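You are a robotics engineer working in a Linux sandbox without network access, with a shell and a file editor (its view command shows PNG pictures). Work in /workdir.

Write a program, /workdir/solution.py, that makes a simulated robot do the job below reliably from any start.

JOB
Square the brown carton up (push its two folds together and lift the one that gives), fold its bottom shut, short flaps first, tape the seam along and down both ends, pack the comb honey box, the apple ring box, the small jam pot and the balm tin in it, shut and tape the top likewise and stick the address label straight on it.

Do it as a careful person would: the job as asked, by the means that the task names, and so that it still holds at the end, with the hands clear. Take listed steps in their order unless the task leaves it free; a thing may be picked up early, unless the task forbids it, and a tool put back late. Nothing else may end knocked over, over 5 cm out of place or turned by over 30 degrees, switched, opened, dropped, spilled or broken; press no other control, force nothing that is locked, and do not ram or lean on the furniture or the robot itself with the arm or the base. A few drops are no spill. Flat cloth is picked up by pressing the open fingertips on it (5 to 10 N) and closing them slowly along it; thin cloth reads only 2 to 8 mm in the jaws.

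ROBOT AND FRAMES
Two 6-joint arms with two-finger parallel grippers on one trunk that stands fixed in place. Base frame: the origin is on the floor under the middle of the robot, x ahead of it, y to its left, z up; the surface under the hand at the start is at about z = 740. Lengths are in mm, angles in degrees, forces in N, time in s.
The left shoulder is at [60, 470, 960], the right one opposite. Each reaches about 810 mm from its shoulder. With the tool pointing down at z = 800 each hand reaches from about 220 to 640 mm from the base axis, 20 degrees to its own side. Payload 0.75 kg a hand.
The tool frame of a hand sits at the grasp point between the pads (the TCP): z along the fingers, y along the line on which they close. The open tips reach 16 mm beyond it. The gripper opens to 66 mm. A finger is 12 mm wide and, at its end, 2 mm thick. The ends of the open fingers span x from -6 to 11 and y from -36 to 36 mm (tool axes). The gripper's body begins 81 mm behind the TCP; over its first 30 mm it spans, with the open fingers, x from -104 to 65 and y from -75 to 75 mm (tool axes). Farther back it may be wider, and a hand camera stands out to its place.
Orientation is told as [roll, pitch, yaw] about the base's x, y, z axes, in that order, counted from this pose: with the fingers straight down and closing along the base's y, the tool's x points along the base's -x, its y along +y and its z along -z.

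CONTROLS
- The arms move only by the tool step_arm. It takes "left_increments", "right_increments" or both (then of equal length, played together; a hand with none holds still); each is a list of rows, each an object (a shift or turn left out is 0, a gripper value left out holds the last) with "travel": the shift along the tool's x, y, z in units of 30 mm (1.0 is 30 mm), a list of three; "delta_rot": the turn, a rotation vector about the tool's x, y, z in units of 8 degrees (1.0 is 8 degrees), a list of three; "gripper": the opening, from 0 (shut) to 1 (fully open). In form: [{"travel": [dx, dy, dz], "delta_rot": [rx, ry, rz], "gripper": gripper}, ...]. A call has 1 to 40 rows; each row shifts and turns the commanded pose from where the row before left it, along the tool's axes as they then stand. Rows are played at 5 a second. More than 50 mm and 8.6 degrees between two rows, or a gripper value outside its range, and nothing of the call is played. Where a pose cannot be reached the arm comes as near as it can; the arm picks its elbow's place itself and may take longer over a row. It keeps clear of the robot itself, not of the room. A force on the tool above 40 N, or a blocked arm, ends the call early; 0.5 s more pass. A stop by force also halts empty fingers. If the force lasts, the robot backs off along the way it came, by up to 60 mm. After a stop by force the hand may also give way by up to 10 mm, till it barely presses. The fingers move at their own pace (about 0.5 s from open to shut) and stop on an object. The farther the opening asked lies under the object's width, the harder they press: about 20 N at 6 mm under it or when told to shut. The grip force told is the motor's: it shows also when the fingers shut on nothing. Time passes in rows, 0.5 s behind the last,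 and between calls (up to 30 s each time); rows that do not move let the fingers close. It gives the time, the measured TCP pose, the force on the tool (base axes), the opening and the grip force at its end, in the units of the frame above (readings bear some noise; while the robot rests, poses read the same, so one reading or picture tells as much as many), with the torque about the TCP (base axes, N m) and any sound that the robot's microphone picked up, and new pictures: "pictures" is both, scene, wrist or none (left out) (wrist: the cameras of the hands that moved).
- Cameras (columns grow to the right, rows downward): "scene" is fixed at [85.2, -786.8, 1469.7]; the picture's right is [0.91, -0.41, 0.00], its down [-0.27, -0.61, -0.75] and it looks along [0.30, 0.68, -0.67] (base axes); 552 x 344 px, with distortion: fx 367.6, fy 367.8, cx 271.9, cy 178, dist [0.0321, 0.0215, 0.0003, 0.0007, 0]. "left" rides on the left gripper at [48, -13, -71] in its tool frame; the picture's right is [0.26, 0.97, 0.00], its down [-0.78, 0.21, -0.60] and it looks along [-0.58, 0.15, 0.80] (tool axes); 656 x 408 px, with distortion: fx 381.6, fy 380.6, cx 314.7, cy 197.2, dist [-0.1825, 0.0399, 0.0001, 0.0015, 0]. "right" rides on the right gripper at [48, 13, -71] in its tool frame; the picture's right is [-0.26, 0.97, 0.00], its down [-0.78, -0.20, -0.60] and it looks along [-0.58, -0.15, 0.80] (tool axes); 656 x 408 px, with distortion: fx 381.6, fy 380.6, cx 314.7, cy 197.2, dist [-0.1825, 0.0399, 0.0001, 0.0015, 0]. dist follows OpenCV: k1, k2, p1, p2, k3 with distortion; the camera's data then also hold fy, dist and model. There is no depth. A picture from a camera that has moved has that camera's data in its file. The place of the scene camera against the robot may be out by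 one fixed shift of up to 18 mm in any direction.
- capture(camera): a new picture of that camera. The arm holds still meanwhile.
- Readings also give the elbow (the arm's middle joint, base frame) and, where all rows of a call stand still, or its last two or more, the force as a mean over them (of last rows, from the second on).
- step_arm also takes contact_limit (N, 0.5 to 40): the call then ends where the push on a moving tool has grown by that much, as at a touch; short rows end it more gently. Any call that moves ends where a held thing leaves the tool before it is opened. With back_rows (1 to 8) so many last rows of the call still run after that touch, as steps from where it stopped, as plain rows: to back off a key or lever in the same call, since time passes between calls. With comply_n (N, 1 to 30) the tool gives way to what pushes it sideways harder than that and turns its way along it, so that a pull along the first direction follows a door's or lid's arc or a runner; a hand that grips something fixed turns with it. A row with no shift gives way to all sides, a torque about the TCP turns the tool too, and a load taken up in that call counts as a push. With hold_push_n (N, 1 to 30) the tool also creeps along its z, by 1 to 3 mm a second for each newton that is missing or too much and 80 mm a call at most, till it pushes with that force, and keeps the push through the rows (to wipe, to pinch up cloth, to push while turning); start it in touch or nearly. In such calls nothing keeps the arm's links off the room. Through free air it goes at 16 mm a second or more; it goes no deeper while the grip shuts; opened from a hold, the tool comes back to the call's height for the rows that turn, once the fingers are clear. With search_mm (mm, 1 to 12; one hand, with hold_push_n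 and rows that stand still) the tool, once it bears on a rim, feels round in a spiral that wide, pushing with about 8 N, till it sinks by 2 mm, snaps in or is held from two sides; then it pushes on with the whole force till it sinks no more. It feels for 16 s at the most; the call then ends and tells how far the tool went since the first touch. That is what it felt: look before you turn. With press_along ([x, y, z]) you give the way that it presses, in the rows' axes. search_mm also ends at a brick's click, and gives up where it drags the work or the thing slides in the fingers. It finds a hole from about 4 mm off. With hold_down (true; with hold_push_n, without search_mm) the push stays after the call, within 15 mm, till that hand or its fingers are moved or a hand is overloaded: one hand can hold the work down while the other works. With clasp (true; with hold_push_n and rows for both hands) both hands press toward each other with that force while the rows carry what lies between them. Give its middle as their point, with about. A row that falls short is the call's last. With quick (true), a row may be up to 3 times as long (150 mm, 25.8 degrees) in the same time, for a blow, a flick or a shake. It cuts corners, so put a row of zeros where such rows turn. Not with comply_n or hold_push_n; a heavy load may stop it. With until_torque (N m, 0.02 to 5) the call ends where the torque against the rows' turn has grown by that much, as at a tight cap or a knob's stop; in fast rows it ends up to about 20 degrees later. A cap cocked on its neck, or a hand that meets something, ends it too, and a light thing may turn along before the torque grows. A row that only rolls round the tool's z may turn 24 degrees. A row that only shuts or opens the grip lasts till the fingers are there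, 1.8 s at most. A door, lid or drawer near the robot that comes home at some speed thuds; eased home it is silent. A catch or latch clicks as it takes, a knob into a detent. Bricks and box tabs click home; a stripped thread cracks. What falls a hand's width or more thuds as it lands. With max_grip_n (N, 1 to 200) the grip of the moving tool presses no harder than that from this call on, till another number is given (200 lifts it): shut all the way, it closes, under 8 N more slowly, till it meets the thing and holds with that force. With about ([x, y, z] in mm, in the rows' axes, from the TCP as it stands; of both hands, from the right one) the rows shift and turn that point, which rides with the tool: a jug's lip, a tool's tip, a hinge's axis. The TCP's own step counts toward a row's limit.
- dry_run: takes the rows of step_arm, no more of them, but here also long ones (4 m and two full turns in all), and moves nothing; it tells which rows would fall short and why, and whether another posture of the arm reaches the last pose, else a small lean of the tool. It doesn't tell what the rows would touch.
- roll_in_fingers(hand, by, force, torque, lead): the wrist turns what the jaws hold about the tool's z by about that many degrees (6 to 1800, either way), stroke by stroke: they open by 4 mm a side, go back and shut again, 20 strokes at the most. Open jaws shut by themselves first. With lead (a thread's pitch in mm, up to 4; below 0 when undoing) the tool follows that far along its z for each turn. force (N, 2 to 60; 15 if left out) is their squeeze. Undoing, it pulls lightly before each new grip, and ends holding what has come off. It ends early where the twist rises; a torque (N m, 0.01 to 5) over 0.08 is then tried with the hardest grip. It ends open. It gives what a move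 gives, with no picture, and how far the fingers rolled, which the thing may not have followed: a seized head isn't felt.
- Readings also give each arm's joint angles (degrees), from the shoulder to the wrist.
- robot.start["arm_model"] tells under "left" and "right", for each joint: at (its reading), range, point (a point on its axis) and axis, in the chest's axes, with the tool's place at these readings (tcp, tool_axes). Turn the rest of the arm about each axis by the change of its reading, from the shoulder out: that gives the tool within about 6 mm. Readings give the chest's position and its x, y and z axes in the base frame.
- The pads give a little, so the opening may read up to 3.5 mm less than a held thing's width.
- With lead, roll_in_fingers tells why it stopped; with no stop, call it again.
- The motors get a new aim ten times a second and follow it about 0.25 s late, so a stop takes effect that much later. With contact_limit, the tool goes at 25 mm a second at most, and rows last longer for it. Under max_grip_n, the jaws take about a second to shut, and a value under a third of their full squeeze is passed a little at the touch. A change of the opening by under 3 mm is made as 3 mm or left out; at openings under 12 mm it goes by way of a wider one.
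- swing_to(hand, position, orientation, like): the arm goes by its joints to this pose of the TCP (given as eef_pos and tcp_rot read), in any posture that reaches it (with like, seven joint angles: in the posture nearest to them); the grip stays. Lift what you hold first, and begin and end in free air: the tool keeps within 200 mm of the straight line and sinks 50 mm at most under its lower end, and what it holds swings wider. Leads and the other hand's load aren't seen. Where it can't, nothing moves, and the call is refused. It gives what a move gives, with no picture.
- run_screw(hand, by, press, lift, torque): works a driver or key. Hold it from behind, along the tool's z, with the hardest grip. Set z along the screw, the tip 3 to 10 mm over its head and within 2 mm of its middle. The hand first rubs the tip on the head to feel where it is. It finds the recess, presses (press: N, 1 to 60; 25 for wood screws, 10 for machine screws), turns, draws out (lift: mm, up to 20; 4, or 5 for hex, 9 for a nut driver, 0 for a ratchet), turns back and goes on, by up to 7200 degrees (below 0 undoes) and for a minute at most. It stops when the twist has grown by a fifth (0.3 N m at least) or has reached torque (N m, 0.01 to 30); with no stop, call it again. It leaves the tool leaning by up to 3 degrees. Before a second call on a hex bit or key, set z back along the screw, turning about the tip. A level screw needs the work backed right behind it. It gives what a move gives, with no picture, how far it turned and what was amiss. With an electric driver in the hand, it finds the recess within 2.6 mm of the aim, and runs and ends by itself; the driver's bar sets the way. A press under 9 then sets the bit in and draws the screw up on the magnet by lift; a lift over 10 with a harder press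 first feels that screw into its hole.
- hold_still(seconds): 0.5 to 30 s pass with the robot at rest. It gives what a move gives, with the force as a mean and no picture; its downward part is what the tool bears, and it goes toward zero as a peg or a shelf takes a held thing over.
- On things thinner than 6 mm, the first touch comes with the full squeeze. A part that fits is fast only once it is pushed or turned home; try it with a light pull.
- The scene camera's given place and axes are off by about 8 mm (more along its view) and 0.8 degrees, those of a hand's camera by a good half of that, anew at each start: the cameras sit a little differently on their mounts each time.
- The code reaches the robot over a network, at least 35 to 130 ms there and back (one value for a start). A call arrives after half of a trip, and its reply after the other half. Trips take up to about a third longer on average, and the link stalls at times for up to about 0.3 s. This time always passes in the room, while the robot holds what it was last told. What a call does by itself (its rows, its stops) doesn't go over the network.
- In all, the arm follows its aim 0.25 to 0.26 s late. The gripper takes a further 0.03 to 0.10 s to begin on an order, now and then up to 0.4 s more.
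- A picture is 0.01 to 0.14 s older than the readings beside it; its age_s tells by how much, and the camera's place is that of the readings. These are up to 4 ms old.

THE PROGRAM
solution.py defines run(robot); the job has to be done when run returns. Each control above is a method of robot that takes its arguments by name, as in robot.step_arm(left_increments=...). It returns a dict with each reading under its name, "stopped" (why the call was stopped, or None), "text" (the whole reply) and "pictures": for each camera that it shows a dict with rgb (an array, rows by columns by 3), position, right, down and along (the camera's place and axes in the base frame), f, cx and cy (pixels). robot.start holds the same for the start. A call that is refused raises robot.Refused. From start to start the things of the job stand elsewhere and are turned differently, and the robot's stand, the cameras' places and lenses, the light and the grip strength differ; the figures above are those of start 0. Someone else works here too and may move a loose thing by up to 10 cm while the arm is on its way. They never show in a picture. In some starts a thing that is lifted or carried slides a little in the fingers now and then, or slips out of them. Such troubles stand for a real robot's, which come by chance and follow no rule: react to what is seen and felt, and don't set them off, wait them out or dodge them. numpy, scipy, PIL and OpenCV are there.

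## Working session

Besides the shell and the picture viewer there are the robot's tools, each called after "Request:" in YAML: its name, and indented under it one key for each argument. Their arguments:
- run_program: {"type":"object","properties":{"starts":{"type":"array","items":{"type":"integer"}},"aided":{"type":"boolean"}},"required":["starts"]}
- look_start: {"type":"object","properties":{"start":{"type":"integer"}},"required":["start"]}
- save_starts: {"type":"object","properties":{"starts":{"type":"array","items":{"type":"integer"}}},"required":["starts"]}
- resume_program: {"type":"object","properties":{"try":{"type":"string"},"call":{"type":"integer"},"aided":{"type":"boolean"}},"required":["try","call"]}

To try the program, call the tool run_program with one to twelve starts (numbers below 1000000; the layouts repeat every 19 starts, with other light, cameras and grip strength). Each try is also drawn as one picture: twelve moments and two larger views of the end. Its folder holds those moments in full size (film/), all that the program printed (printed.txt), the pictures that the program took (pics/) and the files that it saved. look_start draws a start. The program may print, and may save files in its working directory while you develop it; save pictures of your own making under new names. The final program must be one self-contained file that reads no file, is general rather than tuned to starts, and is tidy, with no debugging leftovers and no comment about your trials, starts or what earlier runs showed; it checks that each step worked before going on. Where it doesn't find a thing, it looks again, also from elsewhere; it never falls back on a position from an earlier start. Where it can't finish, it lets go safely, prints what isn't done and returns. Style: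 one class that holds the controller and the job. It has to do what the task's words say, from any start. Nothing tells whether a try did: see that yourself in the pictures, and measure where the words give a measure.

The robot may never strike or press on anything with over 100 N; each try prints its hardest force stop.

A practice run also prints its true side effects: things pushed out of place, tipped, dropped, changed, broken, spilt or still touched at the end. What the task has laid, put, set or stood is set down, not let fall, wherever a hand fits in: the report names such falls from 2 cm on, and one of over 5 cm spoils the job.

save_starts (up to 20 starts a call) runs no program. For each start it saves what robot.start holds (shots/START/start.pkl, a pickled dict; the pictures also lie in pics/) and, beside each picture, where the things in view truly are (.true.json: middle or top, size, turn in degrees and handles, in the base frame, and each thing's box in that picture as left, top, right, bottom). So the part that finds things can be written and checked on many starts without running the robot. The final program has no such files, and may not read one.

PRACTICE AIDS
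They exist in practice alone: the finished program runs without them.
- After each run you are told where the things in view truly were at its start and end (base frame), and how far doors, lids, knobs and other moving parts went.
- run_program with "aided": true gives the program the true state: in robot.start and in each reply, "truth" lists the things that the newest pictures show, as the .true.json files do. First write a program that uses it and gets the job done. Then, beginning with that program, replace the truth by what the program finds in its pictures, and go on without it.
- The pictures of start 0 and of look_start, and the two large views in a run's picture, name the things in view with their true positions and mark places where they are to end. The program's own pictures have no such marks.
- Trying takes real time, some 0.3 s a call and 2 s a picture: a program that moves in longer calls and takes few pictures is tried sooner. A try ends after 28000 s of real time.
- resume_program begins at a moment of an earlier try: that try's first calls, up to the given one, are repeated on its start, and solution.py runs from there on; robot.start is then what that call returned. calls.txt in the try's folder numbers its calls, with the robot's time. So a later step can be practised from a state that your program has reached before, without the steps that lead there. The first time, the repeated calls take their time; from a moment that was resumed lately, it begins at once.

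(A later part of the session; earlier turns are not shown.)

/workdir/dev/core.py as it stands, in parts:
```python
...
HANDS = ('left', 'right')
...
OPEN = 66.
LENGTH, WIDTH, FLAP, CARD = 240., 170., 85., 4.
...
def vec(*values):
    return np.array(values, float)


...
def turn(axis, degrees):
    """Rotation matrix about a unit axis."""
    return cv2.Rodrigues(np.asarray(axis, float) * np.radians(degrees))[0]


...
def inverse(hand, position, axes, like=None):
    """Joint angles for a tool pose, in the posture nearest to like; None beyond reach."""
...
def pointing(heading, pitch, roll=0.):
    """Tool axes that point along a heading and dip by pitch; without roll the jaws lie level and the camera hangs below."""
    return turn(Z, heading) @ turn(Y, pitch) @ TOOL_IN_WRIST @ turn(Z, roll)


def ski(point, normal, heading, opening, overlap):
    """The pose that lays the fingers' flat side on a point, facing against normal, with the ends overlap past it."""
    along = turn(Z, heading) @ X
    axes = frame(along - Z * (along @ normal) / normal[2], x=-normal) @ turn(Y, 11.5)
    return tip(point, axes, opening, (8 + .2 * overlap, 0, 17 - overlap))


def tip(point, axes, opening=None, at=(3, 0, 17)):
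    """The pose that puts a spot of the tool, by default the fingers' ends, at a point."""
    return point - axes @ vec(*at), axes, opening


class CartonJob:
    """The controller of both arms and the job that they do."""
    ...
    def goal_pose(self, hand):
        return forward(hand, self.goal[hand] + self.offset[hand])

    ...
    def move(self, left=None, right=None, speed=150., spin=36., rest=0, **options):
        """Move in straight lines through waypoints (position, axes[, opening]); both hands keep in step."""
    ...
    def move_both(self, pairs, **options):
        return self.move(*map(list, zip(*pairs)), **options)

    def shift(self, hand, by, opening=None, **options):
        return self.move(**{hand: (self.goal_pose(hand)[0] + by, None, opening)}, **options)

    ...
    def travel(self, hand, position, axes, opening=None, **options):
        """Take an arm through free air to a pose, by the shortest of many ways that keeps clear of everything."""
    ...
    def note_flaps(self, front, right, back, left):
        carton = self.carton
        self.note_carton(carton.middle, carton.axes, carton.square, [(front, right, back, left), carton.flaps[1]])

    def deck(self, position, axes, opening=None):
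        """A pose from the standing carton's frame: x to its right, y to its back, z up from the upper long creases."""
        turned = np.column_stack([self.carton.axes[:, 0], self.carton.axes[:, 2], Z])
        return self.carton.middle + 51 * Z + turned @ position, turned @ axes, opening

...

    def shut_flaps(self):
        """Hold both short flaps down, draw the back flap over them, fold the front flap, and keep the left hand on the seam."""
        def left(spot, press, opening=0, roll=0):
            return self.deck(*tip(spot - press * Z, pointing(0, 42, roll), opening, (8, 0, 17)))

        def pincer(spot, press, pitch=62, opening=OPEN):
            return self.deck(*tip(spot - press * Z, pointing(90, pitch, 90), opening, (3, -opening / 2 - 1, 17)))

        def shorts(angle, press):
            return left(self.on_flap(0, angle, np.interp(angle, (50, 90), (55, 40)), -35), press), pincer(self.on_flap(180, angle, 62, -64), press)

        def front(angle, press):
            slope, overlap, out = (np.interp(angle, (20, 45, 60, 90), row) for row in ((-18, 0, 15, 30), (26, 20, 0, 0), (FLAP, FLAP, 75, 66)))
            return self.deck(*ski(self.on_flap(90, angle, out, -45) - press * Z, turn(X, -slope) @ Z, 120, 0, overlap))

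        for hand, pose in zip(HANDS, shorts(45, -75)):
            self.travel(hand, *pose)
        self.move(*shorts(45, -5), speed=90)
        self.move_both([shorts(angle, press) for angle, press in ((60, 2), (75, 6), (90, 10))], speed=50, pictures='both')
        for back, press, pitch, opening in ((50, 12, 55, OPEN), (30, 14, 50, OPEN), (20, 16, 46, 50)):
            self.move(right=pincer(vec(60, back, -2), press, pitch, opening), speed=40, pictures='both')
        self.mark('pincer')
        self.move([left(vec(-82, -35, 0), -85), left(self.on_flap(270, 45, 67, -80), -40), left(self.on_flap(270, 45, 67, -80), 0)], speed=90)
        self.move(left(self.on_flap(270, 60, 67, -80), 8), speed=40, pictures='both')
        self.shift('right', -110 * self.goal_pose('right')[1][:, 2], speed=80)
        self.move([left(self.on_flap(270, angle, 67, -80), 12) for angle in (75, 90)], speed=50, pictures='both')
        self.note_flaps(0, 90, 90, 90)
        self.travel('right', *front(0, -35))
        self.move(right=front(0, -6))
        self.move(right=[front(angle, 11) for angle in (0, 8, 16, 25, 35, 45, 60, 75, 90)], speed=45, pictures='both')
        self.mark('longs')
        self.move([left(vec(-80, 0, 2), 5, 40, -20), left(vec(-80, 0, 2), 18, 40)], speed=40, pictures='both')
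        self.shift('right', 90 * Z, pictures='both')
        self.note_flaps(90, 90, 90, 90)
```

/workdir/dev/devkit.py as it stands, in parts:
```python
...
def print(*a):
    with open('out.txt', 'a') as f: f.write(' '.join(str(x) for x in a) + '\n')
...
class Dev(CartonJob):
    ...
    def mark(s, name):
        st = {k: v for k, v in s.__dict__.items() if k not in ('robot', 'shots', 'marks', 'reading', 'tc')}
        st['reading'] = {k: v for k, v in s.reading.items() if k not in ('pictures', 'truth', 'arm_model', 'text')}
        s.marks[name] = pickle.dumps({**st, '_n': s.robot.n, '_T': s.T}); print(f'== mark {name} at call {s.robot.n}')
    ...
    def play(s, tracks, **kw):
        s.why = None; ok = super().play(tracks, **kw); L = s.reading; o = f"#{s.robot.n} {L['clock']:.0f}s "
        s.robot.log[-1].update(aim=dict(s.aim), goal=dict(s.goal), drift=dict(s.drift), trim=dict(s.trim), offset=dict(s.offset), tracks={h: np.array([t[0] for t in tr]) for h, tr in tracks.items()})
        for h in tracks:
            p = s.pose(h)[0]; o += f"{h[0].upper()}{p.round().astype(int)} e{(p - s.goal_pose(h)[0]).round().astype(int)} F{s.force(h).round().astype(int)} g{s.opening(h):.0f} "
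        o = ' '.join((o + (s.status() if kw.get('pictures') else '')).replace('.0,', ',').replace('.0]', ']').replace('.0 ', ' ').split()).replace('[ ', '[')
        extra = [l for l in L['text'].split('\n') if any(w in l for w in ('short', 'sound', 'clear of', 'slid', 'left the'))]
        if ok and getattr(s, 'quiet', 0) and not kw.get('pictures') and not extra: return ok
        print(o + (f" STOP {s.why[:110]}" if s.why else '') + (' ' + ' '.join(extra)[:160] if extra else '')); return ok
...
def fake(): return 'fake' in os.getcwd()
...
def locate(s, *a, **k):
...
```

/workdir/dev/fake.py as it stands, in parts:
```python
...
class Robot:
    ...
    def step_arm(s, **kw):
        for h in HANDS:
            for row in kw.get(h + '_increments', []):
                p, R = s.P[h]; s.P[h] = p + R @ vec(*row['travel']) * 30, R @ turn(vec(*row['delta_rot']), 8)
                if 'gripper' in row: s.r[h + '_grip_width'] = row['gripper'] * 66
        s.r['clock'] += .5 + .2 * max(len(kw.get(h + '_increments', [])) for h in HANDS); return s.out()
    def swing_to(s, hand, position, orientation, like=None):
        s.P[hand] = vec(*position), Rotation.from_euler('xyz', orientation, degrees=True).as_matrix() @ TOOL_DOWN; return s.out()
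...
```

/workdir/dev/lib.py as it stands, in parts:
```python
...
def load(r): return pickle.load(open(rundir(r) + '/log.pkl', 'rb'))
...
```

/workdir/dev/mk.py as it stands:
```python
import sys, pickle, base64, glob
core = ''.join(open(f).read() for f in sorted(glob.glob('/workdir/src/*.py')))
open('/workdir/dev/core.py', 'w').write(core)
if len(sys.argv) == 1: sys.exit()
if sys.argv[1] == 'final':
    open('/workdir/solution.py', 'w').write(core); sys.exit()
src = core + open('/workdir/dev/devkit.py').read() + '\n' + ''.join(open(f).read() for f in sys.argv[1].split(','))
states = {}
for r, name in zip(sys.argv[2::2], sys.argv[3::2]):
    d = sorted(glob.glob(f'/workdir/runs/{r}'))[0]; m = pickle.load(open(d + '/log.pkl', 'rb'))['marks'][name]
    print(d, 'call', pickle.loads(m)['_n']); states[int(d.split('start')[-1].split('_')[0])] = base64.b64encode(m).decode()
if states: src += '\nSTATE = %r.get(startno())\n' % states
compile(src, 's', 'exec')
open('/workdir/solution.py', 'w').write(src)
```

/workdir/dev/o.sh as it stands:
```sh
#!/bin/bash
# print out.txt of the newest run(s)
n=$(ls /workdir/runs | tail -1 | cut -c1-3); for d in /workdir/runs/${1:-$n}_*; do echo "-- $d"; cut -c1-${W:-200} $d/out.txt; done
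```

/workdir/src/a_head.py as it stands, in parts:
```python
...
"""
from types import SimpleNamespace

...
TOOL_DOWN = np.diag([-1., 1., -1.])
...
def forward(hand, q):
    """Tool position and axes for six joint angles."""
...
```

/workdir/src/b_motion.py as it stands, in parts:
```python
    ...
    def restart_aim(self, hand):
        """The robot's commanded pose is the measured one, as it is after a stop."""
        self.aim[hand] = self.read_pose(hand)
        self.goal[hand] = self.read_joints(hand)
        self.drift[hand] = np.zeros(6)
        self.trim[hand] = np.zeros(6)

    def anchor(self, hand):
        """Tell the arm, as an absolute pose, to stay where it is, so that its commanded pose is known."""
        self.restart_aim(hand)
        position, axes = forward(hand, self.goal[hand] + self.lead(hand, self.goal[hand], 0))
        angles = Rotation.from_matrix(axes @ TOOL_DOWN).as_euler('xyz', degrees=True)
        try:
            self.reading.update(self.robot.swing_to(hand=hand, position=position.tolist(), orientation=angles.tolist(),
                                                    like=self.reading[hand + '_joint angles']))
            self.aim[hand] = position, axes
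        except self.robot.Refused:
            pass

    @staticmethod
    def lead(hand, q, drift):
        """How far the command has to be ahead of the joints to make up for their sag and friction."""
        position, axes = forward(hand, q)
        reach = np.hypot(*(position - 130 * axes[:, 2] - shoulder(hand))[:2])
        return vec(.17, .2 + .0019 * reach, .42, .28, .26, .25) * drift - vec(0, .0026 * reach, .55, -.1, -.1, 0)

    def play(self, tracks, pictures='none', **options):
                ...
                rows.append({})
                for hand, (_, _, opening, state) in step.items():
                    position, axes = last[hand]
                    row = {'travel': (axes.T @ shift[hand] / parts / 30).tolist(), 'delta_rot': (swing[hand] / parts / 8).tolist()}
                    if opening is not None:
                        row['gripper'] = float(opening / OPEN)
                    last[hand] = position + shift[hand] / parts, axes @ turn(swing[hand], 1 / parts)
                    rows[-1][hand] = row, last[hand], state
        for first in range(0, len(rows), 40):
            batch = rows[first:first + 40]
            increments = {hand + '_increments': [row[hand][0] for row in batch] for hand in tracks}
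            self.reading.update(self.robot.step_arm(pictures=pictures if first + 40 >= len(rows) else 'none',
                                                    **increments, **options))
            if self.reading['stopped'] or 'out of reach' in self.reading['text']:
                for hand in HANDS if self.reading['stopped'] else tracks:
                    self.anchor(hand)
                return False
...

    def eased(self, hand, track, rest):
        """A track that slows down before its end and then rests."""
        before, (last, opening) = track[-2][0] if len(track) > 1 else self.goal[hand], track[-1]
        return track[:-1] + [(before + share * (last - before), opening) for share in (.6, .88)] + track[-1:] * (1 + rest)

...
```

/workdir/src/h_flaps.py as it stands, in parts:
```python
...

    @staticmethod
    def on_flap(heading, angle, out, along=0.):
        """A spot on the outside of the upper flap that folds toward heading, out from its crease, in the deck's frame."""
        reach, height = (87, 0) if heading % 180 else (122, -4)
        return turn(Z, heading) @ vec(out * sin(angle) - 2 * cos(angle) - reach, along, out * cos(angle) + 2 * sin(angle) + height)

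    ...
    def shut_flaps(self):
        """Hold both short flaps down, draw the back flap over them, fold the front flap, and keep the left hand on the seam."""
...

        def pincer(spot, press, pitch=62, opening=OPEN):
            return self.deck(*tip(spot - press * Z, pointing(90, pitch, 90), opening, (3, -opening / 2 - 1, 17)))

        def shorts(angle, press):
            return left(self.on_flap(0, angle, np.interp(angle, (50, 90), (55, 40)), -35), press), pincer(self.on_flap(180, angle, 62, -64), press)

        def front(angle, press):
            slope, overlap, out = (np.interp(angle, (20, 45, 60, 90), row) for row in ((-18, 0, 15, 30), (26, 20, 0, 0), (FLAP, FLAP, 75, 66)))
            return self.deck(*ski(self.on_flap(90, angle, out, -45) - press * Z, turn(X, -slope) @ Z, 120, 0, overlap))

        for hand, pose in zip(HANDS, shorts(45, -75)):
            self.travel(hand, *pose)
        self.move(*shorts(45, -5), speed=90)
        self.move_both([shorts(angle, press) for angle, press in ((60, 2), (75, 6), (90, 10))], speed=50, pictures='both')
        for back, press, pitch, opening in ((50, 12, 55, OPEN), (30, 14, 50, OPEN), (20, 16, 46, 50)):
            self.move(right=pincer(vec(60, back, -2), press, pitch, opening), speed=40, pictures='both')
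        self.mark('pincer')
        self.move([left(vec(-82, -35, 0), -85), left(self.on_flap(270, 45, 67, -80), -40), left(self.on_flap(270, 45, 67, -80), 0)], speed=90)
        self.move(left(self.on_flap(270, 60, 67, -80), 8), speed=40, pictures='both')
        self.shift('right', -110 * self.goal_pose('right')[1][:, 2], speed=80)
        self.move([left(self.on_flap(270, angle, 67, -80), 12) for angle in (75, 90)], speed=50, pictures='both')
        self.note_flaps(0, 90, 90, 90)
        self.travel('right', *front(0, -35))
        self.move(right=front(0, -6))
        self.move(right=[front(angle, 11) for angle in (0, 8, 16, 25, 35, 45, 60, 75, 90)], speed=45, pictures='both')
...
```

```bash
cd /workdir; python3 - <<'E'
s=open('src/h_flaps.py').read()
s=s.replace("pointing(90, pitch, 90), opening, (3, -opening / 2 - 1, 17)","pointing(90, pitch, -90), opening, (3, opening / 2 + 1, 17)")
s=s.replace("pitch=62, opening=OPEN","pitch=68, opening=OPEN").replace("self.on_flap(180, angle, 62, -64)","self.on_flap(180, angle, 62, -68)")
a=s.index("        for back, press, pitch"); b=s.index("        self.mark('pincer')")
s=s[:a]+'''        self.move(right=[pincer(vec(60, back, -2), 9, 68, opening) for back, opening in ((76, 56), (83, 46), (85, 38))], speed=25, pictures='both')
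        self.move(right=[pincer(vec(60, 85, -2), 9, pitch, opening) for pitch, opening in ((65, 30), (61, 22), (56, 14))], speed=25, spin=12, pictures='both')
        self.move(right=pincer(vec(60, 85, -2), 9, 38, 14), spin=15, pictures='both')
'''+s[b:]
open('src/h_flaps.py','w').write(s)
E
cd dev; cat > e17.py <<'E'
def exp(s):
    s.show = 'Cbt'; s.quiet = True; s.shut_flaps(); s.locate(); s.mark('shut')
E
cat > try.sh <<'E'
#!/bin/bash
# try.sh eN.py run mark [-v]: build from a mark and dry-run offline
cd /workdir/dev; o=$(python3 mk.py $1 "$2" $3) || exit; echo $o; python3 fake.py "$2" ${o##* } $4 | grep -v '^== mark\|^   carton\|^$'
E
chmod +x try.sh; ./try.sh e17.py 023_start24 creased
```

```text
/workdir/runs/023_start24 call 55
Traceback (most recent call last):
  File "/workdir/solution.py", line 923, in run
    try: exp(s)
         ~~~^^^
  File "/workdir/solution.py", line 950, in exp
    s.show = 'Cbt'; s.quiet = True; s.shut_flaps(); s.locate(); s.mark('shut')
                                    ~~~~~~~~~~~~^^
  File "/workdir/solution.py", line 820, in shut_flaps
    self.move(right=[front(angle, 11) for angle in (0, 8, 16, 25, 35, 45, 60, 75, 90)], speed=45, pictures='both')
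    ~~~~~~~~~^^^^^^^^^^^^^^^^^^^^^^^^^^^^^^^^^^^^^^^^^^^^^^^^^^^^^^^^^^^^^^^^^^^^^^^^^^^^^^^^^^^^^^^^^^^^^^^^^^^^^
  File "/workdir/solution.py", line 265, in move
    raise RuntimeError(f'the {hand} arm cannot reach {here[hand][0].round()}')
RuntimeError: the right arm cannot reach [ 322. -276.  958.]
```

```bash
cd /workdir/dev; cat > t18.py <<'E'
from core import *
np.set_printoptions(precision=0,suppress=True)
D=np.column_stack([-Y,X,Z])
for cx in (340,400):
 for z in (927,842):
  for hd in (100,120,140,155):
      o=[]
      for angle in (0,45,60,90):
        slope, overlap, out = (np.interp(angle, (20, 45, 60, 90), row) for row in ((-18, 0, 15, 30), (26, 20, 0, 0), (FLAP, FLAP, 75, 66)))
        P,R,_=ski(CartonJob.on_flap(90, angle, out, -45) - 10 * Z, turn(X, -slope) @ Z, hd, 0, overlap)
        o.append(inverse('right',vec(cx,-215,z)+D@P,D@R))
      print(cx,z,hd,*o)
E
python3 t18.py
```

```text
340 927 100 [  89.   -3.  156. -102.   91.  151.] [  70.  -11.  153. -107.   63.  143.] [ 68. -17. 150. -90.  49. 128.] [ 60. -15. 146. -74.  36. 112.]
340 927 120 [  80.  -15.  167. -127.   77.  149.] [  53.  -20.  161. -146.   44.  159.] [  49.  -27.  159. -135.   23.  153.] [  44.  -21.  154. -120.    9.  143.]
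340 927 140 [  50.  -28.  171. -176.   54.  164.] [  26.  -20.  161.  145.   44. -159.] [  20.  -23.  159.  124.   37. -130.] [  20.  -16.  156.  112.   32. -111.]
340 927 155 [  24.  -28.  167.  133.   56. -168.] [  12.  -13.  155.  114.   58. -145.] [   6.  -12.  154.  102.   59. -127.] [   7.   -5.  151.   98.   56. -115.]
340 842 100 [  89.   24.  155. -100.   96.  177.] [  70.   13.  155. -117.   73.  169.] [  68.    4.  155. -111.   54.  161.] [  60.    4.  151. -108.   36.  154.]
340 842 120 [  80.   24.  166. -127.  100.  179.] [  53.   11.  164. -157.   74.  178.] [  49.    1.  164. -159.   52. -178.] [  44.    2.  159. -166.   34. -169.]
340 842 140 [  50.   21.  173. -177.  104.  167.] [  26.   11.  164.  156.   74. -178.] [  20.    6.  163.  145.   60. -162.] [  20.   10.  159.  140.   50. -147.]
340 842 155 [ 24.  12. 170. 143.  89. 162.] [  12.   13.  157.  125.   73. -172.] [   6.   13.  156.  115.   67. -155.] [   7.   19.  152.  112.   62. -142.]
400 927 100 [  71.   -1.  154. -118.   83.  153.] [  55.   -6.  147. -121.   54.  147.] [  53.  -11.  145. -102.   39.  130.] [ 47.  -8. 139. -78.  27. 108.]
400 927 120 [  56.  -10.  162. -150.   70.  158.] [  38.  -11.  153. -168.   41.  172.] [  35.  -16.  151. -171.   21. -179.] [  33.  -11.  145.  172.    6. -157.]
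400 927 140 [ 31. -16. 163. 161.  59. 177.] [  19.   -9.  150.  136.   48. -154.] [  14.  -11.  149.  119.   41. -129.] [  15.   -6.  145.  107.   35. -109.]
400 927 155 [  16.  -14.  157.  126.   63. -167.] [   9.   -3.  144.  110.   60. -143.] [   5.   -1.  142.   99.   59. -125.] [   5.    4.  139.   95.   56. -111.]
400 842 100 [  71.   24.  153. -119.   95.  175.] [  55.   15.  149. -132.   68.  168.] [  53.    7.  149. -125.   48.  161.] [  47.    8.  144. -118.   30.  153.]
400 842 120 [  56.   22.  162. -152.   98.  174.] [  38.   13.  155. -171.   67.  178.] [  35.    6.  155. -176.   47. -174.] [  33.    8.  150.  178.   30. -163.]
400 842 140 [ 31.  18. 164. 164.  92. 166.] [  19.   14.  153.  146.   67. -173.] [  14.   11.  152.  136.   56. -155.] [  15.   14.  148.  130.   46. -139.]
400 842 155 [ 16.  13. 160. 133.  82. 169.] [   9.   17.  146.  120.   69. -164.] [   5.   17.  144.  110.   65. -147.] [   5.   22.  140.  106.   60. -133.]
```

```bash
cd /workdir; python3 - <<'E'
s=open('src/h_flaps.py').read()
a=s.index("    def shut_flaps")
s=s[:a]+'''    def shut_flaps(self):
        """Hold both short flaps down, lever the front flap over them, fold the back flap, and keep the left hand on the seam."""
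        def left(spot, press, opening=0, roll=0):
            return self.deck(*tip(spot - press * Z, pointing(0, 42, roll), opening, (8, 0, 17)))

        def lever(spot, press, pitch=68, opening=OPEN):
            return self.deck(*tip(spot - press * Z, pointing(-90, pitch, 90), opening, (3, -opening / 2 - 1, 17)))

        def shorts(angle, press):
            return left(self.on_flap(0, angle, np.interp(angle, (50, 90), (55, 40)), 35), press), lever(self.on_flap(180, angle, 62, 68), press)

        def back(angle, press):
            slope, overlap, out = (np.interp(angle, (20, 45, 65, 90), row) for row in ((22, 18, 22, 31), (24, 20, 14, 0), (FLAP, FLAP, FLAP, 66)))
            return self.deck(*ski(self.on_flap(270, angle, out, 45) - press * Z, turn(X, -slope) @ Z, 90, 0, overlap))

        for hand, pose in zip(HANDS, shorts(45, -75)):
            self.travel(hand, *pose)
        self.move(*shorts(45, -5), speed=90)
        self.move_both([shorts(angle, press) for angle, press in ((60, 2), (75, 6), (90, 10))], speed=50, pictures='both')
        self.move(right=[lever(vec(60, -out, -2), 9, 68, opening) for out, opening in ((76, 56), (83, 46), (85, 38))], speed=25, pictures='both')
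        self.move(right=[lever(vec(60, -85, -2), 9, pitch, opening) for pitch, opening in ((65, 30), (61, 22), (56, 14))], speed=25, spin=12, pictures='both')
        self.move(right=lever(vec(60, -85, -2), 9, 38, 14), spin=15, pictures='both')
        self.mark('pincer')
        self.move([left(vec(-82, 35, 0), -85), left(self.on_flap(90, 45, 67, 80), -40), left(self.on_flap(90, 45, 67, 80), 0)], speed=90)
        self.move(left(self.on_flap(90, 48, 67, 80), 10), speed=40, pictures='both')
        self.move(right=lever(vec(60, -78, -2), -4, 38, 40), speed=40)
        self.shift('right', -110 * self.goal_pose('right')[1][:, 2], speed=80, pictures='both')
        self.move([left(self.on_flap(90, angle, 67, 80), 14) for angle in (60, 75, 90)], speed=50, pictures='both')
        self.note_flaps(90, 90, 0, 90)
        self.mark('front')
        self.travel('right', *back(0, -35))
        self.move(right=back(0, -6))
        self.move(right=[back(angle, 13) for angle in (0, 8, 16, 25, 35, 45)], speed=45, pictures='both')
        self.move(right=[back(angle, 13) for angle in (55, 65, 78, 90)], speed=45, pictures='both')
        self.mark('longs')
        self.move([left(vec(-80, 0, 2), 8, 40, 20), left(vec(-80, 0, 2), 24, 40)], speed=40, pictures='both')
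        self.shift('right', 90 * Z, pictures='both')
        self.note_flaps(90, 90, 90, 90)
'''
open('src/h_flaps.py','w').write(s)
E
cd dev; python3 - <<'E'
from core import *
np.set_printoptions(precision=0,suppress=True)
D=np.column_stack([-Y,X,Z])
for cx in (340,400):
 for z in (927,842):
  for roll in (90,-90):
      o=[]
      for p,d in ((68,66),(50,20),(38,0)):
        P,R,_=tip(vec(60,-82,0),pointing(-90,p,roll),d,(3,-np.sign(roll)*(d/2+1),17))
        o.append(inverse('right',vec(cx,-215,z)+D@P,D@R))
      print(cx,z,roll,*o, R[:,0].round(2).tolist(),R[:,1].round(2).tolist())
E
./try.sh e17.py 023_start24 creased
```

```text
340 927 90 [ 39.  -3. 117.  14.  84. -55.] [ 31.  12. 106.  20.  97. -63.] [ 28.  21. 101.  23. 106. -65.] [1.0, 0.0, -0.0] [0.0, -0.62, 0.79]
340 927 -90 [ 38.  -4. 118.  13.  84. 124.] [ 30.  11. 107.  19.  97. 117.] [ 28.  21. 101.  22. 105. 114.] [-1.0, -0.0, -0.0] [0.0, 0.62, -0.79]
340 842 90 [ 39.   6. 125.  15.  67. -59.] [ 31.  21. 112.  19.  83. -68.] [ 28.  31. 104.  22.  94. -70.] [1.0, 0.0, -0.0] [0.0, -0.62, 0.79]
340 842 -90 [ 38.   5. 126.  14.  67. 120.] [ 30.  21. 112.  19.  83. 112.] [ 28.  30. 105.  21.  93. 109.] [-1.0, -0.0, -0.0] [0.0, 0.62, -0.79]
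400 927 90 [ 33.   5. 106.  12.  87. -60.] [ 27.  21.  93.  17. 103. -65.] [ 25.  30.  86.  21. 112. -66.] [1.0, 0.0, -0.0] [0.0, -0.62, 0.79]
400 927 -90 [ 32.   5. 107.  11.  87. 119.] [ 26.  20.  94.  17. 103. 115.] [ 24.  29.  86.  20. 112. 113.] [-1.0, -0.0, -0.0] [0.0, 0.62, -0.79]
400 842 90 [ 33.  13. 114.  12.  72. -63.] [ 27.  29.  98.  17.  90. -69.] [ 25.  38.  89.  20. 101. -70.] [1.0, 0.0, -0.0] [0.0, -0.62, 0.79]
400 842 -90 [ 32.  13. 115.  12.  72. 116.] [ 26.  28.  99.  17.  90. 111.] [ 24.  38.  90.  19. 101. 109.] [-1.0, -0.0, -0.0] [0.0, 0.62, -0.79]
/workdir/runs/023_start24 call 55
Traceback (most recent call last):
  File "/workdir/solution.py", line 926, in run
    try: exp(s)
         ~~~^^^
  File "/workdir/solution.py", line 953, in exp
    s.show = 'Cbt'; s.quiet = True; s.shut_flaps(); s.locate(); s.mark('shut')
                                    ~~~~~~~~~~~~^^
  File "/workdir/solution.py", line 816, in shut_flaps
    self.shift('right', -110 * self.goal_pose('right')[1][:, 2], speed=80, pictures='both')
    ~~~~~~~~~~^^^^^^^^^^^^^^^^^^^^^^^^^^^^^^^^^^^^^^^^^^^^^^^^^^^^^^^^^^^^^^^^^^^^^^^^^^^^^
  File "/workdir/solution.py", line 273, in shift
    return self.move(**{hand: (self.goal_pose(hand)[0] + by, None, opening)}, **options)
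           ~~~~~~~~~^^^^^^^^^^^^^^^^^^^^^^^^^^^^^^^^^^^^^^^^^^^^^^^^^^^^^^^^^^^^^^^^^^^^
  File "/workdir/solution.py", line 265, in move
    raise RuntimeError(f'the {hand} arm cannot reach {here[hand][0].round()}')
RuntimeError: the right arm cannot reach [ 348. -280. 1014.]
```

```bash
cd /workdir; python3 - <<'E'
s=open('src/h_flaps.py').read()
a=s.index("        self.move(right=lever(vec(60, -78"); b=s.index("        self.move([left(self.on_flap(90, angle, 67, 80), 14)")
s=s[:a]+'''        self.move(right=[lever(vec(60, -out, up), 0, pitch, 44) for out, up, pitch in ((70, 0, 40), (35, 22, 48), (-5, 55, 56), (-20, 95, 70))], speed=70, pictures='both')
'''+s[b:]
open('src/h_flaps.py','w').write(s)
E
dev/try.sh e17.py 023_start24 creased
```

```text
/workdir/runs/023_start24 call 55
```

Request:
resume_program:
  try: "023_start24"
  call: 55
  aided: true

```text
start 24: the program ran to its end; ended at 198 s after 22 calls; force stops 1, the hardest at 49 N; side effects: none; picture: runs/024_start24/film.png
truly, at the start (base frame, mm): brown carton middle [358.0, -145.0, 742.0], turned -90.0 degrees; comb honey box middle [253.0, 70.0, 755.0], turned -87.0 degrees; brown carton inside top [313.0, -145.0, 828.0], turned -90.0 degrees; apple ring box middle [380.0, 79.0, 758.0], turned 174.0 degrees; small jam pot middle [292.0, 238.0, 759.0], turned 8.0 degrees; balm tin middle [435.0, 207.0, 753.0], turned -171.0 degrees; address label middle [503.0, 100.0, 815.0], turned -90.0 degrees; label feeder middle [529.0, 100.0, 777.0], turned -90.0 degrees; brown carton left bottom flap middle [268.0, -110.0, 749.0], turned to 0.0 degrees (shut 90.0, open 0.0); brown carton left wall middle [358.0, -110.0, 749.0], turned to 2.0 degrees (shut 90.0, open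 0.0); brown carton front bottom flap middle [264.0, -145.0, 742.0], turned to 0.0 degrees (shut 90.0, open 0.0); brown carton back bottom flap middle [264.0, -315.0, 752.0], turned to 0.0 degrees (shut 90.0, open 0.0); brown carton back wall middle [358.0, -315.0, 752.0], turned to 178.0 degrees (shut 90.0, open 0.0); brown carton left top flap middle [448.0, -110.0, 749.0], turned to 0.0 degrees (shut 90.0, open 0.0); brown carton front top flap middle [452.0, -145.0, 742.0], turned to 0.0 degrees (shut 90.0, open 0.0); brown carton right bottom flap middle [268.0, -350.0, 745.0], turned to -0.0 degrees (shut 90.0, open 0.0)
truly, at the end (base frame, mm): brown carton middle [283.0, -206.0, 876.0], turned -142.0 degrees; comb honey box middle [253.0, 70.0, 755.0], turned -87.0 degrees; brown carton inside top [337.0, -274.0, 921.0], turned -142.0 degrees; apple ring box middle [380.0, 79.0, 758.0], turned 174.0 degrees; small jam pot middle [292.0, 238.0, 759.0], turned 8.0 degrees; balm tin middle [435.0, 207.0, 753.0], turned -171.0 degrees; address label middle [503.0, 100.0, 815.0], turned -90.0 degrees; brown carton front bottom flap middle [288.0, -212.0, 969.0], turned to 10.4 degrees (shut 90.0, open 0.0); brown carton left bottom flap middle [401.0, -224.0, 936.0], turned to 73.3 degrees (shut 90.0, open 0.0); brown carton back bottom flap middle [392.0, -341.0, 970.0], turned to 0.3 degrees (shut 90.0, open 0.0); brown carton left wall middle [433.0, -198.0, 876.0], turned to 90.6 degrees (shut 90.0, open 0.0); brown carton front top flap middle [286.0, -210.0, 783.0], turned to 5.6 degrees (shut 90.0, open 0.0); brown carton right bottom flap middle [275.0, -322.0, 930.0], turned to 80.2 degrees (shut 90.0, open 0.0); brown carton left top flap middle [433.0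, -198.0, 786.0], turned to 0.5 degrees (shut 90.0, open 0.0); brown carton back wall middle [392.0, -341.0, 876.0], turned to 89.4 degrees (shut 90.0, open 0.0); brown carton right wall middle [242.0, -349.0, 876.0], turned to 90.6 degrees (shut 90.0, open 0.0)
truly, parts that move: brown carton left bottom flap turns from 90 (shut) to 0 (open) degrees: 0 at the start, 0 to 100.6 on the way, 73.3 at the end; brown carton left wall turns from 90 (shut) to 0 (open) degrees: 2 at the start, 2 to 91.9 on the way, 90.6 at the end; brown carton front bottom flap turns from 90 (shut) to 0 (open) degrees: 0 at the start, 0 to 43.9 on the way, 10.4 at the end; brown carton back bottom flap turns from 90 (shut) to 0 (open) degrees: 0 at the start, -2.3 to 0.3 on the way, 0.3 at the end; brown carton back wall turns from 90 (shut) to 0 (open) degrees: 178 at the start, 55 to 178 on the way, 89.4 at the end; brown carton left top flap turns from 90 (shut) to 0 (open) degrees: 0 at the start, 0 to 0.5 on the way, 0.5 at the end; brown carton front top flap turns from 90 (shut) to 0 (open) degrees: 0 at the start, -1.8 to 17.4 on the way, 5.6 at the end; brown carton right bottom flap turns from 90 (shut) to 0 (open) degrees: -0 at the start, -0 to 100.6 on the way, 80.2 at the end
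```

```bash
cd /workdir; dev/o.sh
```

```text
-- /workdir/runs/024_start24
#59 158s L[379 -135 937] e[-2 -2 5] F[2 -4 6] g0 R[260 -283 947] e[1 1 3] F[2 0 7] g66 C[349 -223 876] y-88 t0 W88 b[l97 r96 f1 b0] t[l-0 r0 f1 b0]
#60 160s R[256 -282 942] e[1 2 3] F[0 0 4] g37 C[344 -223 876] y-89 t0 W90 b[l97 r96 f1 b0] t[l-0 r0 f2 b-1]
#63 164s R[268 -282 941] e[0 0 0] F[-1 0 0] g13 C[350 -223 876] y-89 t0 W90 b[l94 r91 f22 b0] t[l-0 r0 f-2 b3] STOP stopped in row 8 (right hand): the held thing left the tool; the commanded pose is n
#64 166s R[275 -281 937] e[0 2 4] F[-11 -4 8] g13 C[351 -222 876] y-89 t0 W89 b[l92 r93 f42 b0] t[l-0 r0 f-1 b3]
== mark pincer at call 64
#66 172s L[303 -140 987] e[-5 -3 6] F[1 -2 7] g0 C[352 -222 876] y-89 t0 W90 b[l87 r95 f44 b0] t[l-0 r0 f-2 b3]
#67 176s R[356 -280 1045] e[0 0 -1] F[1 0 -5] g44 C[382 -235 876] y-93 t0 W92 b[l78 r88 f21 b0] t[l-0 r0 f-1 b3]
#68 178s L[326 -137 931] e[0 0 -2] F[1 -3 4] g0 C[404 -239 876] y-100 t0 W92 b[l78 r88 f21 b0] t[l-0 r0 f-1 b3]
== mark front at call 68
#71 188s R[390 -266 989] e[2 1 4] F[8 7 0] g0 C[360 -262 876] y-123 t0 W91 b[l76 r83 f13 b0] t[l-0 r0 f0 b1]
#72 191s R[370 -260 965] e[5 8 32] F[-14 -12 30] g0 C[340 -265 874] y-133 t1 W91 b[l76 r83 f14 b0] t[l0 r0 f17 b1]
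== mark longs at call 72
#75 195s L[323 -143 926] e[0 0 0] F[-3 5 -1] g40 C[346 -277 878] y-139 t2 W91 b[l73 r80 f10 b0] t[l0 r-0 f9 b1] STOP stopped in row 8 (right hand): the force on the tool passed its limit at 49 N (the 
#76 197s R[375 -265 1057] e[0 -1 -1] F[0 0 -7] g0 C[340 -275 876] y-141 t0 W91 b[l73 r80 f10 b0] t[l0 r-0 f6 b1]
#77 198s L[323 -143 926] e[0 0 0] F[-2 3 -1] g40 R[375 -266 1058] e[0 -1 0] F[1 0 -6] g0 C[340 -275 876] y-141 t0 W91 b[l73 r80 f10 b0] t[l0 r-0 f6 b1]
   carton [ 340. -275.  876.] yaw -141.2 sq 90.6 flaps(f r b l) [[10, 80, 0, 73], [6, 0, 1, 0]]
== mark shut at call 77
```

```bash
cd /workdir; python3 - <<'E'
import pickle
D=pickle.load(open('runs/024_start24/log.pkl','rb'))
for l in D['log']:
    if l['n'] in (60,61,62): print(l['call'], l['rep']['stopped'], '|', [x for x in l['rep']['text'].split('\n') if 'rasp' in x or 'rip' in x][:5])
s=open('src/b_motion.py').read()
a=s.index("    def anchor"); b=s.index("    @staticmethod\n    def lead")
s=s[:a]+'''    def anchor(self, hand):
        """Tell the arm to stay where it is."""
        self.restart_aim(hand)
        self.command(hand, *forward(hand, self.goal[hand] + self.lead(hand, self.goal[hand], 0)))

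    def command(self, hand, position, axes):
        """Give an arm its commanded pose as an absolute one, so that it is known again after a stop."""
        angles = Rotation.from_matrix(axes @ TOOL_DOWN).as_euler('xyz', degrees=True)
        try:
            self.reading.update(self.robot.swing_to(hand=hand, position=position.tolist(), orientation=angles.tolist(),
                                                    like=self.reading[hand + '_joint angles']))
            self.aim[hand] = position, axes
        except self.robot.Refused:
            self.restart_aim(hand)

'''+s[b:]
a=s.index("        for first in range(0, len(rows), 40)"); b=s.index("    def eased")
s=s[:a]+'''        while rows:
            increments = {hand + '_increments': [row[hand][0] for row in rows[:40]] for hand in tracks}
            self.reading.update(self.robot.step_arm(pictures='none' if rows[40:] else pictures, **increments, **options))
            slipped = re.search(r'row (\\d+).*held thing', self.reading['stopped'] or '')
            if not slipped and (self.reading['stopped'] or 'out of reach' in self.reading['text']):
                for hand in HANDS if self.reading['stopped'] else tracks:
                    self.anchor(hand)
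                return False
            played = max(1, min(int(slipped[1]) if slipped else 40, len(rows)))
            for hand in tracks:
                _, self.aim[hand], (self.goal[hand], self.drift[hand], self.trim[hand]) = rows[played - 1][hand]
            for hand in HANDS if slipped else ():
                self.command(hand, *self.aim[hand])
            rows = rows[played:]
        return True

'''+s[b:]
open('src/b_motion.py','w').write(s)
s=open('src/a_head.py').read()
s=s.replace("from types import","import re\nfrom types import"); open('src/a_head.py','w').write(s)

s=open('src/h_flaps.py').read()
s=s.replace("""        def left(spot, press, opening=0, roll=0):
            return self.deck(*tip(spot - press * Z, pointing(0, 42, roll), opening, (8, 0, 17)))
""","""        def left(spot, press, pitch=42, opening=0, roll=0):
            return self.deck(*tip(spot - press * Z, pointing(0, pitch, roll), opening, (8, 0, 17)))

        def corner(angle, press, aside=0):
            return self.deck(*ski(self.on_flap(90, angle, FLAP, 117) - vec(0, aside, press), turn(Y, -5) @ Z, 0, 0, 55))
""")
a=s.index("        self.move([left(vec(-82, 35, 0), -85)"); b=s.index("        self.move(right=[lever(vec(60, -out, up)")
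s=s[:a]+'''        self.move([left(vec(-82, 35, 0), -75, 25), corner(44, -25)], speed=90)
        self.move([corner(44, -3), corner(44, 12)], speed=40, pictures='both')
'''+s[b:]
s=s.replace("self.move([left(self.on_flap(90, angle, 67, 80), 14) for angle in (60, 75, 90)], speed=50, pictures='both')",
"""self.move([corner(60, 12), corner(75, 12), corner(90, 12, 12)], speed=50, pictures='both')
        self.move(left(vec(-62, -22, 2), 14, 30), speed=50, pictures='both')""")
s=s.replace("((22, 18, 22, 31)","((17, 17, 22, 31)")
s=s.replace("[left(vec(-80, 0, 2), 8, 40, 20), left(vec(-80, 0, 2), 24, 40)]","[left(vec(-62, 0, 2), 10, 30, 40, 20), left(vec(-62, 0, 2), 24, 30, 40)]")
open('src/h_flaps.py','w').write(s)
E
sed -i 's/s.why = None; ok = super().play(tracks, \*\*kw)/s.why = None; n0 = len(s.robot.log); ok = super().play(tracks, **kw); s.why = s.why or next((x["rep"]["stopped"][8:60] for x in s.robot.log[n0:] if x["rep"].get("stopped")), None)/; s/not kw.get(.pictures.) and not extra: return ok/not kw.get("pictures") and not extra and not s.why: return ok/' dev/devkit.py
dev/try.sh e17.py 023_start24 creased
```

```text
step_arm None | ['left_grip_width: 0.0', 'left_grasp_force: 24.9', 'right_grip_width: 37.4', 'right_grasp_force: 0.1']
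step_arm stopped in row 8 (right hand): the held thing left the tool; the commanded pose is now the measured one | ['left_grip_width: 0.0', 'left_grasp_force: 25.3', 'right_grip_width: 13.3', 'right_grasp_force: 1.8']
swing_to None | ['left_grip_width: 0.0', 'left_grasp_force: 25.2', 'right_grip_width: 13.3', 'right_grasp_force: 2.5']
/workdir/runs/023_start24 call 55
```

Request:
resume_program:
  try: "023_start24"
  call: 55
  aided: true

```text
start 24: the program ran to its end; ended at 196 s after 19 calls; force stops 0; side effects: parcel front bottom is still touched; picture: runs/025_start24/film.png
truly, at the start (base frame, mm): brown carton middle [358.0, -145.0, 742.0], turned -90.0 degrees; comb honey box middle [253.0, 70.0, 755.0], turned -87.0 degrees; brown carton inside top [313.0, -145.0, 828.0], turned -90.0 degrees; apple ring box middle [380.0, 79.0, 758.0], turned 174.0 degrees; small jam pot middle [292.0, 238.0, 759.0], turned 8.0 degrees; balm tin middle [435.0, 207.0, 753.0], turned -171.0 degrees; address label middle [503.0, 100.0, 815.0], turned -90.0 degrees; label feeder middle [529.0, 100.0, 777.0], turned -90.0 degrees; brown carton left bottom flap middle [268.0, -110.0, 749.0], turned to 0.0 degrees (shut 90.0, open 0.0); brown carton left wall middle [358.0, -110.0, 749.0], turned to 2.0 degrees (shut 90.0, open 0.0); brown carton front bottom flap middle [264.0, -145.0, 742.0], turned to 0.0 degrees (shut 90.0, open 0.0); brown carton back bottom flap middle [264.0, -315.0, 752.0], turned to 0.0 degrees (shut 90.0, open 0.0); brown carton back wall middle [358.0, -315.0, 752.0], turned to 178.0 degrees (shut 90.0, open 0.0); brown carton left top flap middle [448.0, -110.0, 749.0], turned to 0.0 degrees (shut 90.0,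 open 0.0); brown carton front top flap middle [452.0, -145.0, 742.0], turned to 0.0 degrees (shut 90.0, open 0.0); brown carton right bottom flap middle [268.0, -350.0, 745.0], turned to -0.0 degrees (shut 90.0, open 0.0)
truly, at the end (base frame, mm): brown carton middle [246.0, -200.0, 876.0], turned -108.0 degrees; comb honey box middle [253.0, 70.0, 755.0], turned -87.0 degrees; brown carton inside top [329.0, -227.0, 921.0], turned -108.0 degrees; apple ring box middle [380.0, 79.0, 758.0], turned 174.0 degrees; small jam pot middle [292.0, 238.0, 759.0], turned 8.0 degrees; address label middle [503.0, 100.0, 815.0], turned -90.0 degrees; brown carton left bottom flap middle [352.0, -154.0, 923.0], turned to 90.0 degrees (shut 90.0, open 0.0); brown carton back bottom flap middle [385.0, -249.0, 962.0], turned to 37.1 degrees (shut 90.0, open 0.0); brown carton left wall middle [367.0, -113.0, 876.0], turned to 88.9 degrees (shut 90.0, open 0.0); brown carton front bottom flap middle [287.0, -214.0, 927.0], turned to 90.3 degrees (shut 90.0, open 0.0); brown carton right bottom flap middle [304.0, -304.0, 923.0], turned to 90.0 degrees (shut 90.0, open 0.0); brown carton back wall middle [410.0, -257.0, 876.0], turned to 91.1 degrees (shut 90.0, open 0.0); brown carton left top flap middle [367.0, -113.0, 787.0], turned to -0.0 degrees (shut 90.0, open 0.0); brown carton right wall middle [290.0, -345.0, 876.0], turned to 88.9 degrees (shut 90.0, open 0.0); brown carton front top flap middle [246.0, -200.0, 783.0], turned to 0.2 degrees (shut 90.0, open 0.0); brown carton back top flap middle [410.0, -257.0, 783.0], turned to 0.6 degrees (shut 90.0, open 0.0)
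truly, parts that move: brown carton left bottom flap turns from 90 (shut) to 0 (open) degrees: 0 at the start, 0 to 97.5 on the way, 90 at the end; brown carton left wall turns from 90 (shut) to 0 (open) degrees: 2 at the start, 2 to 90.4 on the way, 88.9 at the end; brown carton front bottom flap turns from 90 (shut) to 0 (open) degrees: 0 at the start, 0 to 90.3 on the way, 90.3 at the end; brown carton back bottom flap turns from 90 (shut) to 0 (open) degrees: 0 at the start, -1.4 to 70.7 on the way, 37.1 at the end; brown carton back wall turns from 90 (shut) to 0 (open) degrees: 178 at the start, 89.6 to 178 on the way, 91.1 at the end; brown carton left top flap turns from 90 (shut) to 0 (open) degrees: 0 at the start, 0 to 0 on the way, -0 at the end; brown carton front top flap turns from 90 (shut) to 0 (open) degrees: 0 at the start, -2 to 5.4 on the way, 0.2 at the end; brown carton right bottom flap turns from 90 (shut) to 0 (open) degrees: -0 at the start, -0 to 96.4 on the way, 90 at the end
```

```bash
cd /workdir; dev/o.sh
```

```text
-- /workdir/runs/025_start24
#59 158s L[379 -135 937] e[-2 -2 5] F[6 -8 6] g0 R[260 -282 947] e[1 2 3] F[2 0 8] g66 C[350 -223 876] y-88 t0 W89 b[l96 r96 f1 b0] t[l-0 r0 f1 b0]
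#60 160s R[256 -282 942] e[2 2 2] F[2 0 4] g37 C[344 -223 876] y-89 t0 W90 b[l96 r96 f1 b0] t[l-0 r0 f2 b-1]
#61 162s R[269 -282 941] e[-1 2 6] F[-8 -4 7] g13 C[349 -223 876] y-89 t0 W90 b[l97 r91 f23 b0] t[l-0 r0 f-2 b3]
#62 165s R[275 -282 937] e[0 2 4] F[-11 -4 5] g13 C[350 -223 876] y-88 t0 W89 b[l98 r93 f42 b0] t[l-0 r0 f-2 b3]
== mark pincer at call 62
#64 170s L[319 -147 1004] e[2 0 11] F[4 -3 9] g0 C[351 -222 876] y-88 t0 W89 b[l87 r95 f43 b0] t[l-0 r0 f-1 b3]
#65 174s R[356 -280 1046] e[0 0 0] F[0 0 -5] g44 C[349 -224 876] y-88 t0 W88 b[l88 r85 f43 b-1] t[l-0 r0 f-0 b3]
#66 176s L[341 -145 946] e[8 1 14] F[4 0 10] g0 C[346 -225 876] y-88 t0 W88 b[l90 r90 f90 b-1] t[l-0 r0 f2 b3]
#67 178s L[326 -153 945] e[2 -1 14] F[-1 2 0] g0 C[343 -225 876] y-88 t0 W88 b[l90 r90 f90 b-1] t[l-0 r0 f3 b3]
== mark front at call 67
#70 189s R[390 -264 997] e[2 2 12] F[6 6 5] g0 C[344 -225 876] y-88 t0 W88 b[l90 r89 f86 b44] t[l-0 r0 f2 b1]
#71 192s R[374 -265 959] e[9 3 25] F[0 -6 18] g0 C[327 -229 876] y-93 t0 W88 b[l90 r89 f86 b68] t[l-0 r0 f5 b-3]
== mark longs at call 71
#72 194s L[331 -161 944] e[-15 -11 23] F[-11 8 12] g39 C[332 -230 876] y-108 t0 W89 b[l90 r90 f90 b71] t[l-0 r0 f-2 b2]
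#73 195s R[365 -269 1023] e[0 -2 0] F[0 0 -6] g0 C[330 -230 876] y-108 t0 W89 b[l90 r90 f90 b37] t[l-0 r0 f0 b1]
#74 196s L[349 -155 943] e[2 -4 23] F[-4 7 12] g40 R[364 -270 1023] e[0 -2 -1] F[1 0 -7] g0 C[330 -230 876] y-108 t0 W89 b[l90 r90 f90 b37] t[l-0 r0 f0 b1]
   carton [ 330. -230.  876.] yaw -107.8 sq 88.9 flaps(f r b l) [[90, 90, 37, 90], [0, 0, 1, 0]]
== mark shut at call 74
```

```bash
cd /workdir; python3 - <<'E'
s=open('src/h_flaps.py').read()
a=s.index("        def corner("); b=s.index("        def lever(")
s=s[:a]+'''        def corner(heading, angle, press, aside=0):
            roll = np.interp(angle, (16, 40, 55), (20, 8, 0))
            spot = self.on_flap(heading + 90, angle, FLAP, 117) - turn(Z, heading) @ vec(0, aside, press)
            return self.deck(*ski(spot, turn(Z, heading) @ turn(X, roll) @ turn(Y, -5) @ Z, heading, 0, 58))

'''+s[b:]
a=s.index("        def back("); b=s.index("        for hand, pose in zip(HANDS, shorts")
s=s[:a]+s[b:]
s=s.replace("corner(44,","corner(0, 44,").replace("[corner(60, 12), corner(75, 12), corner(90, 12, 12)]","[corner(0, 60, 14), corner(0, 75, 14), corner(0, 90, 14, 14)]").replace("left(vec(-62, -22, 2), 14, 30)","left(vec(-62, -18, 2), 20, 30)")
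a=s.index("        self.travel('right', *back"); b=s.index("        self.mark('longs')")
s=s[:a]+'''        self.travel('right', *corner(180, 0, -35))
        self.move(right=corner(180, 0, -6))
        self.move(right=[corner(180, angle, 15) for angle in (0, 8, 16, 25, 35, 45)], speed=45, pictures='both')
        self.move(right=[corner(180, angle, 13) for angle in (60, 75)] + [corner(180, 90, 15, 10)], speed=45, pictures='both')
'''+s[b:]
s=s.replace("[left(vec(-62, 0, 2), 10, 30, 40, 20), left(vec(-62, 0, 2), 24, 30, 40)]","[left(vec(-62, -14, 2), 14, 30, 0, 20), left(vec(-62, 0, 2), 14, 30, 28, 20), left(vec(-62, 0, 2), 32, 30, 28)]")
open('src/h_flaps.py','w').write(s)
E
python3 - <<'E'
import sys; sys.path.insert(0,'/workdir/dev')
from core import *
print('back normal', (turn(Z,180)@turn(X,20)@Z).round(2), 'spot', CartonJob.on_flap(270,0,85,117), CartonJob.on_flap(90,0,85,117))
E
dev/try.sh e17.py 023_start24 creased
```

```text
back normal [0.   0.34 0.94] spot [117.  89.  85.] [-117.  -89.   85.]
/workdir/runs/023_start24 call 55
```

Request:
resume_program:
  try: "023_start24"
  call: 55
  aided: true

```text
start 24: the program ran to its end; ended at 198 s after 22 calls; force stops 0; side effects: parcel back bottom is still touched; parcel front bottom is still touched; picture: runs/026_start24/film.png
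truly, at the start (base frame, mm): brown carton middle [358.0, -145.0, 742.0], turned -90.0 degrees; comb honey box middle [253.0, 70.0, 755.0], turned -87.0 degrees; brown carton inside top [313.0, -145.0, 828.0], turned -90.0 degrees; apple ring box middle [380.0, 79.0, 758.0], turned 174.0 degrees; small jam pot middle [292.0, 238.0, 759.0], turned 8.0 degrees; balm tin middle [435.0, 207.0, 753.0], turned -171.0 degrees; address label middle [503.0, 100.0, 815.0], turned -90.0 degrees; label feeder middle [529.0, 100.0, 777.0], turned -90.0 degrees; brown carton left bottom flap middle [268.0, -110.0, 749.0], turned to 0.0 degrees (shut 90.0, open 0.0); brown carton left wall middle [358.0, -110.0, 749.0], turned to 2.0 degrees (shut 90.0, open 0.0); brown carton front bottom flap middle [264.0, -145.0, 742.0], turned to 0.0 degrees (shut 90.0, open 0.0); brown carton back bottom flap middle [264.0, -315.0, 752.0], turned to 0.0 degrees (shut 90.0, open 0.0); brown carton back wall middle [358.0, -315.0, 752.0], turned to 178.0 degrees (shut 90.0, open 0.0); brown carton left top flap middle [448.0, -110.0, 749.0], turned to 0.0 degrees (shut 90.0, open 0.0); brown carton front top flap middle [452.0, -145.0, 742.0], turned to 0.0 degrees (shut 90.0, open 0.0); brown carton right bottom flap middle [268.0, -350.0, 745.0], turned to -0.0 degrees (shut 90.0, open 0.0)
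truly, at the end (base frame, mm): brown carton middle [263.0, -228.0, 876.0], turned -87.0 degrees; comb honey box middle [253.0, 70.0, 755.0], turned -87.0 degrees; brown carton inside top [350.0, -224.0, 921.0], turned -87.0 degrees; apple ring box middle [380.0, 79.0, 758.0], turned 174.0 degrees; address label middle [503.0, 100.0, 815.0], turned -90.0 degrees; brown carton left bottom flap middle [346.0, -147.0, 923.0], turned to 90.0 degrees (shut 90.0, open 0.0); brown carton left wall middle [345.0, -104.0, 876.0], turned to 89.0 degrees (shut 90.0, open 0.0); brown carton front bottom flap middle [306.0, -226.0, 927.0], turned to 90.3 degrees (shut 90.0, open 0.0); brown carton back bottom flap middle [393.0, -225.0, 927.0], turned to 90.3 degrees (shut 90.0, open 0.0); brown carton right bottom flap middle [354.0, -304.0, 923.0], turned to 90.0 degrees (shut 90.0, open 0.0); brown carton right wall middle [355.0, -348.0, 876.0], turned to 89.0 degrees (shut 90.0, open 0.0); brown carton front top flap middle [264.0, -228.0, 783.0], turned to 0.9 degrees (shut 90.0, open 0.0); brown carton right top flap middle [355.0, -348.0, 786.0], turned to 0.0 degrees (shut 90.0, open 0.0); label feeder middle [529.0, 100.0, 777.0], turned -90.0 degrees; red tape gun middle [392.0, -576.0, 769.0], turned 10.0 degrees; leaflet middle [737.0, -250.0, 873.0], turned -90.0 degrees
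truly, parts that move: brown carton left bottom flap turns from 90 (shut) to 0 (open) degrees: 0 at the start, 0 to 98 on the way, 90 at the end; brown carton left wall turns from 90 (shut) to 0 (open) degrees: 2 at the start, 2 to 90.7 on the way, 89 at the end; brown carton front bottom flap turns from 90 (shut) to 0 (open) degrees: 0 at the start, 0 to 90.3 on the way, 90.3 at the end; brown carton back bottom flap turns from 90 (shut) to 0 (open) degrees: 0 at the start, -1.5 to 90.3 on the way, 90.3 at the end; brown carton back wall turns from 90 (shut) to 0 (open) degrees: 178 at the start, 89.3 to 178 on the way, 91 at the end; brown carton left top flap turns from 90 (shut) to 0 (open) degrees: 0 at the start, 0 to 0 on the way, -0 at the end; brown carton front top flap turns from 90 (shut) to 0 (open) degrees: 0 at the start, -6 to 3.1 on the way, 0.9 at the end; brown carton right bottom flap turns from 90 (shut) to 0 (open) degrees: -0 at the start, -0 to 96.4 on the way, 90 at the end
```

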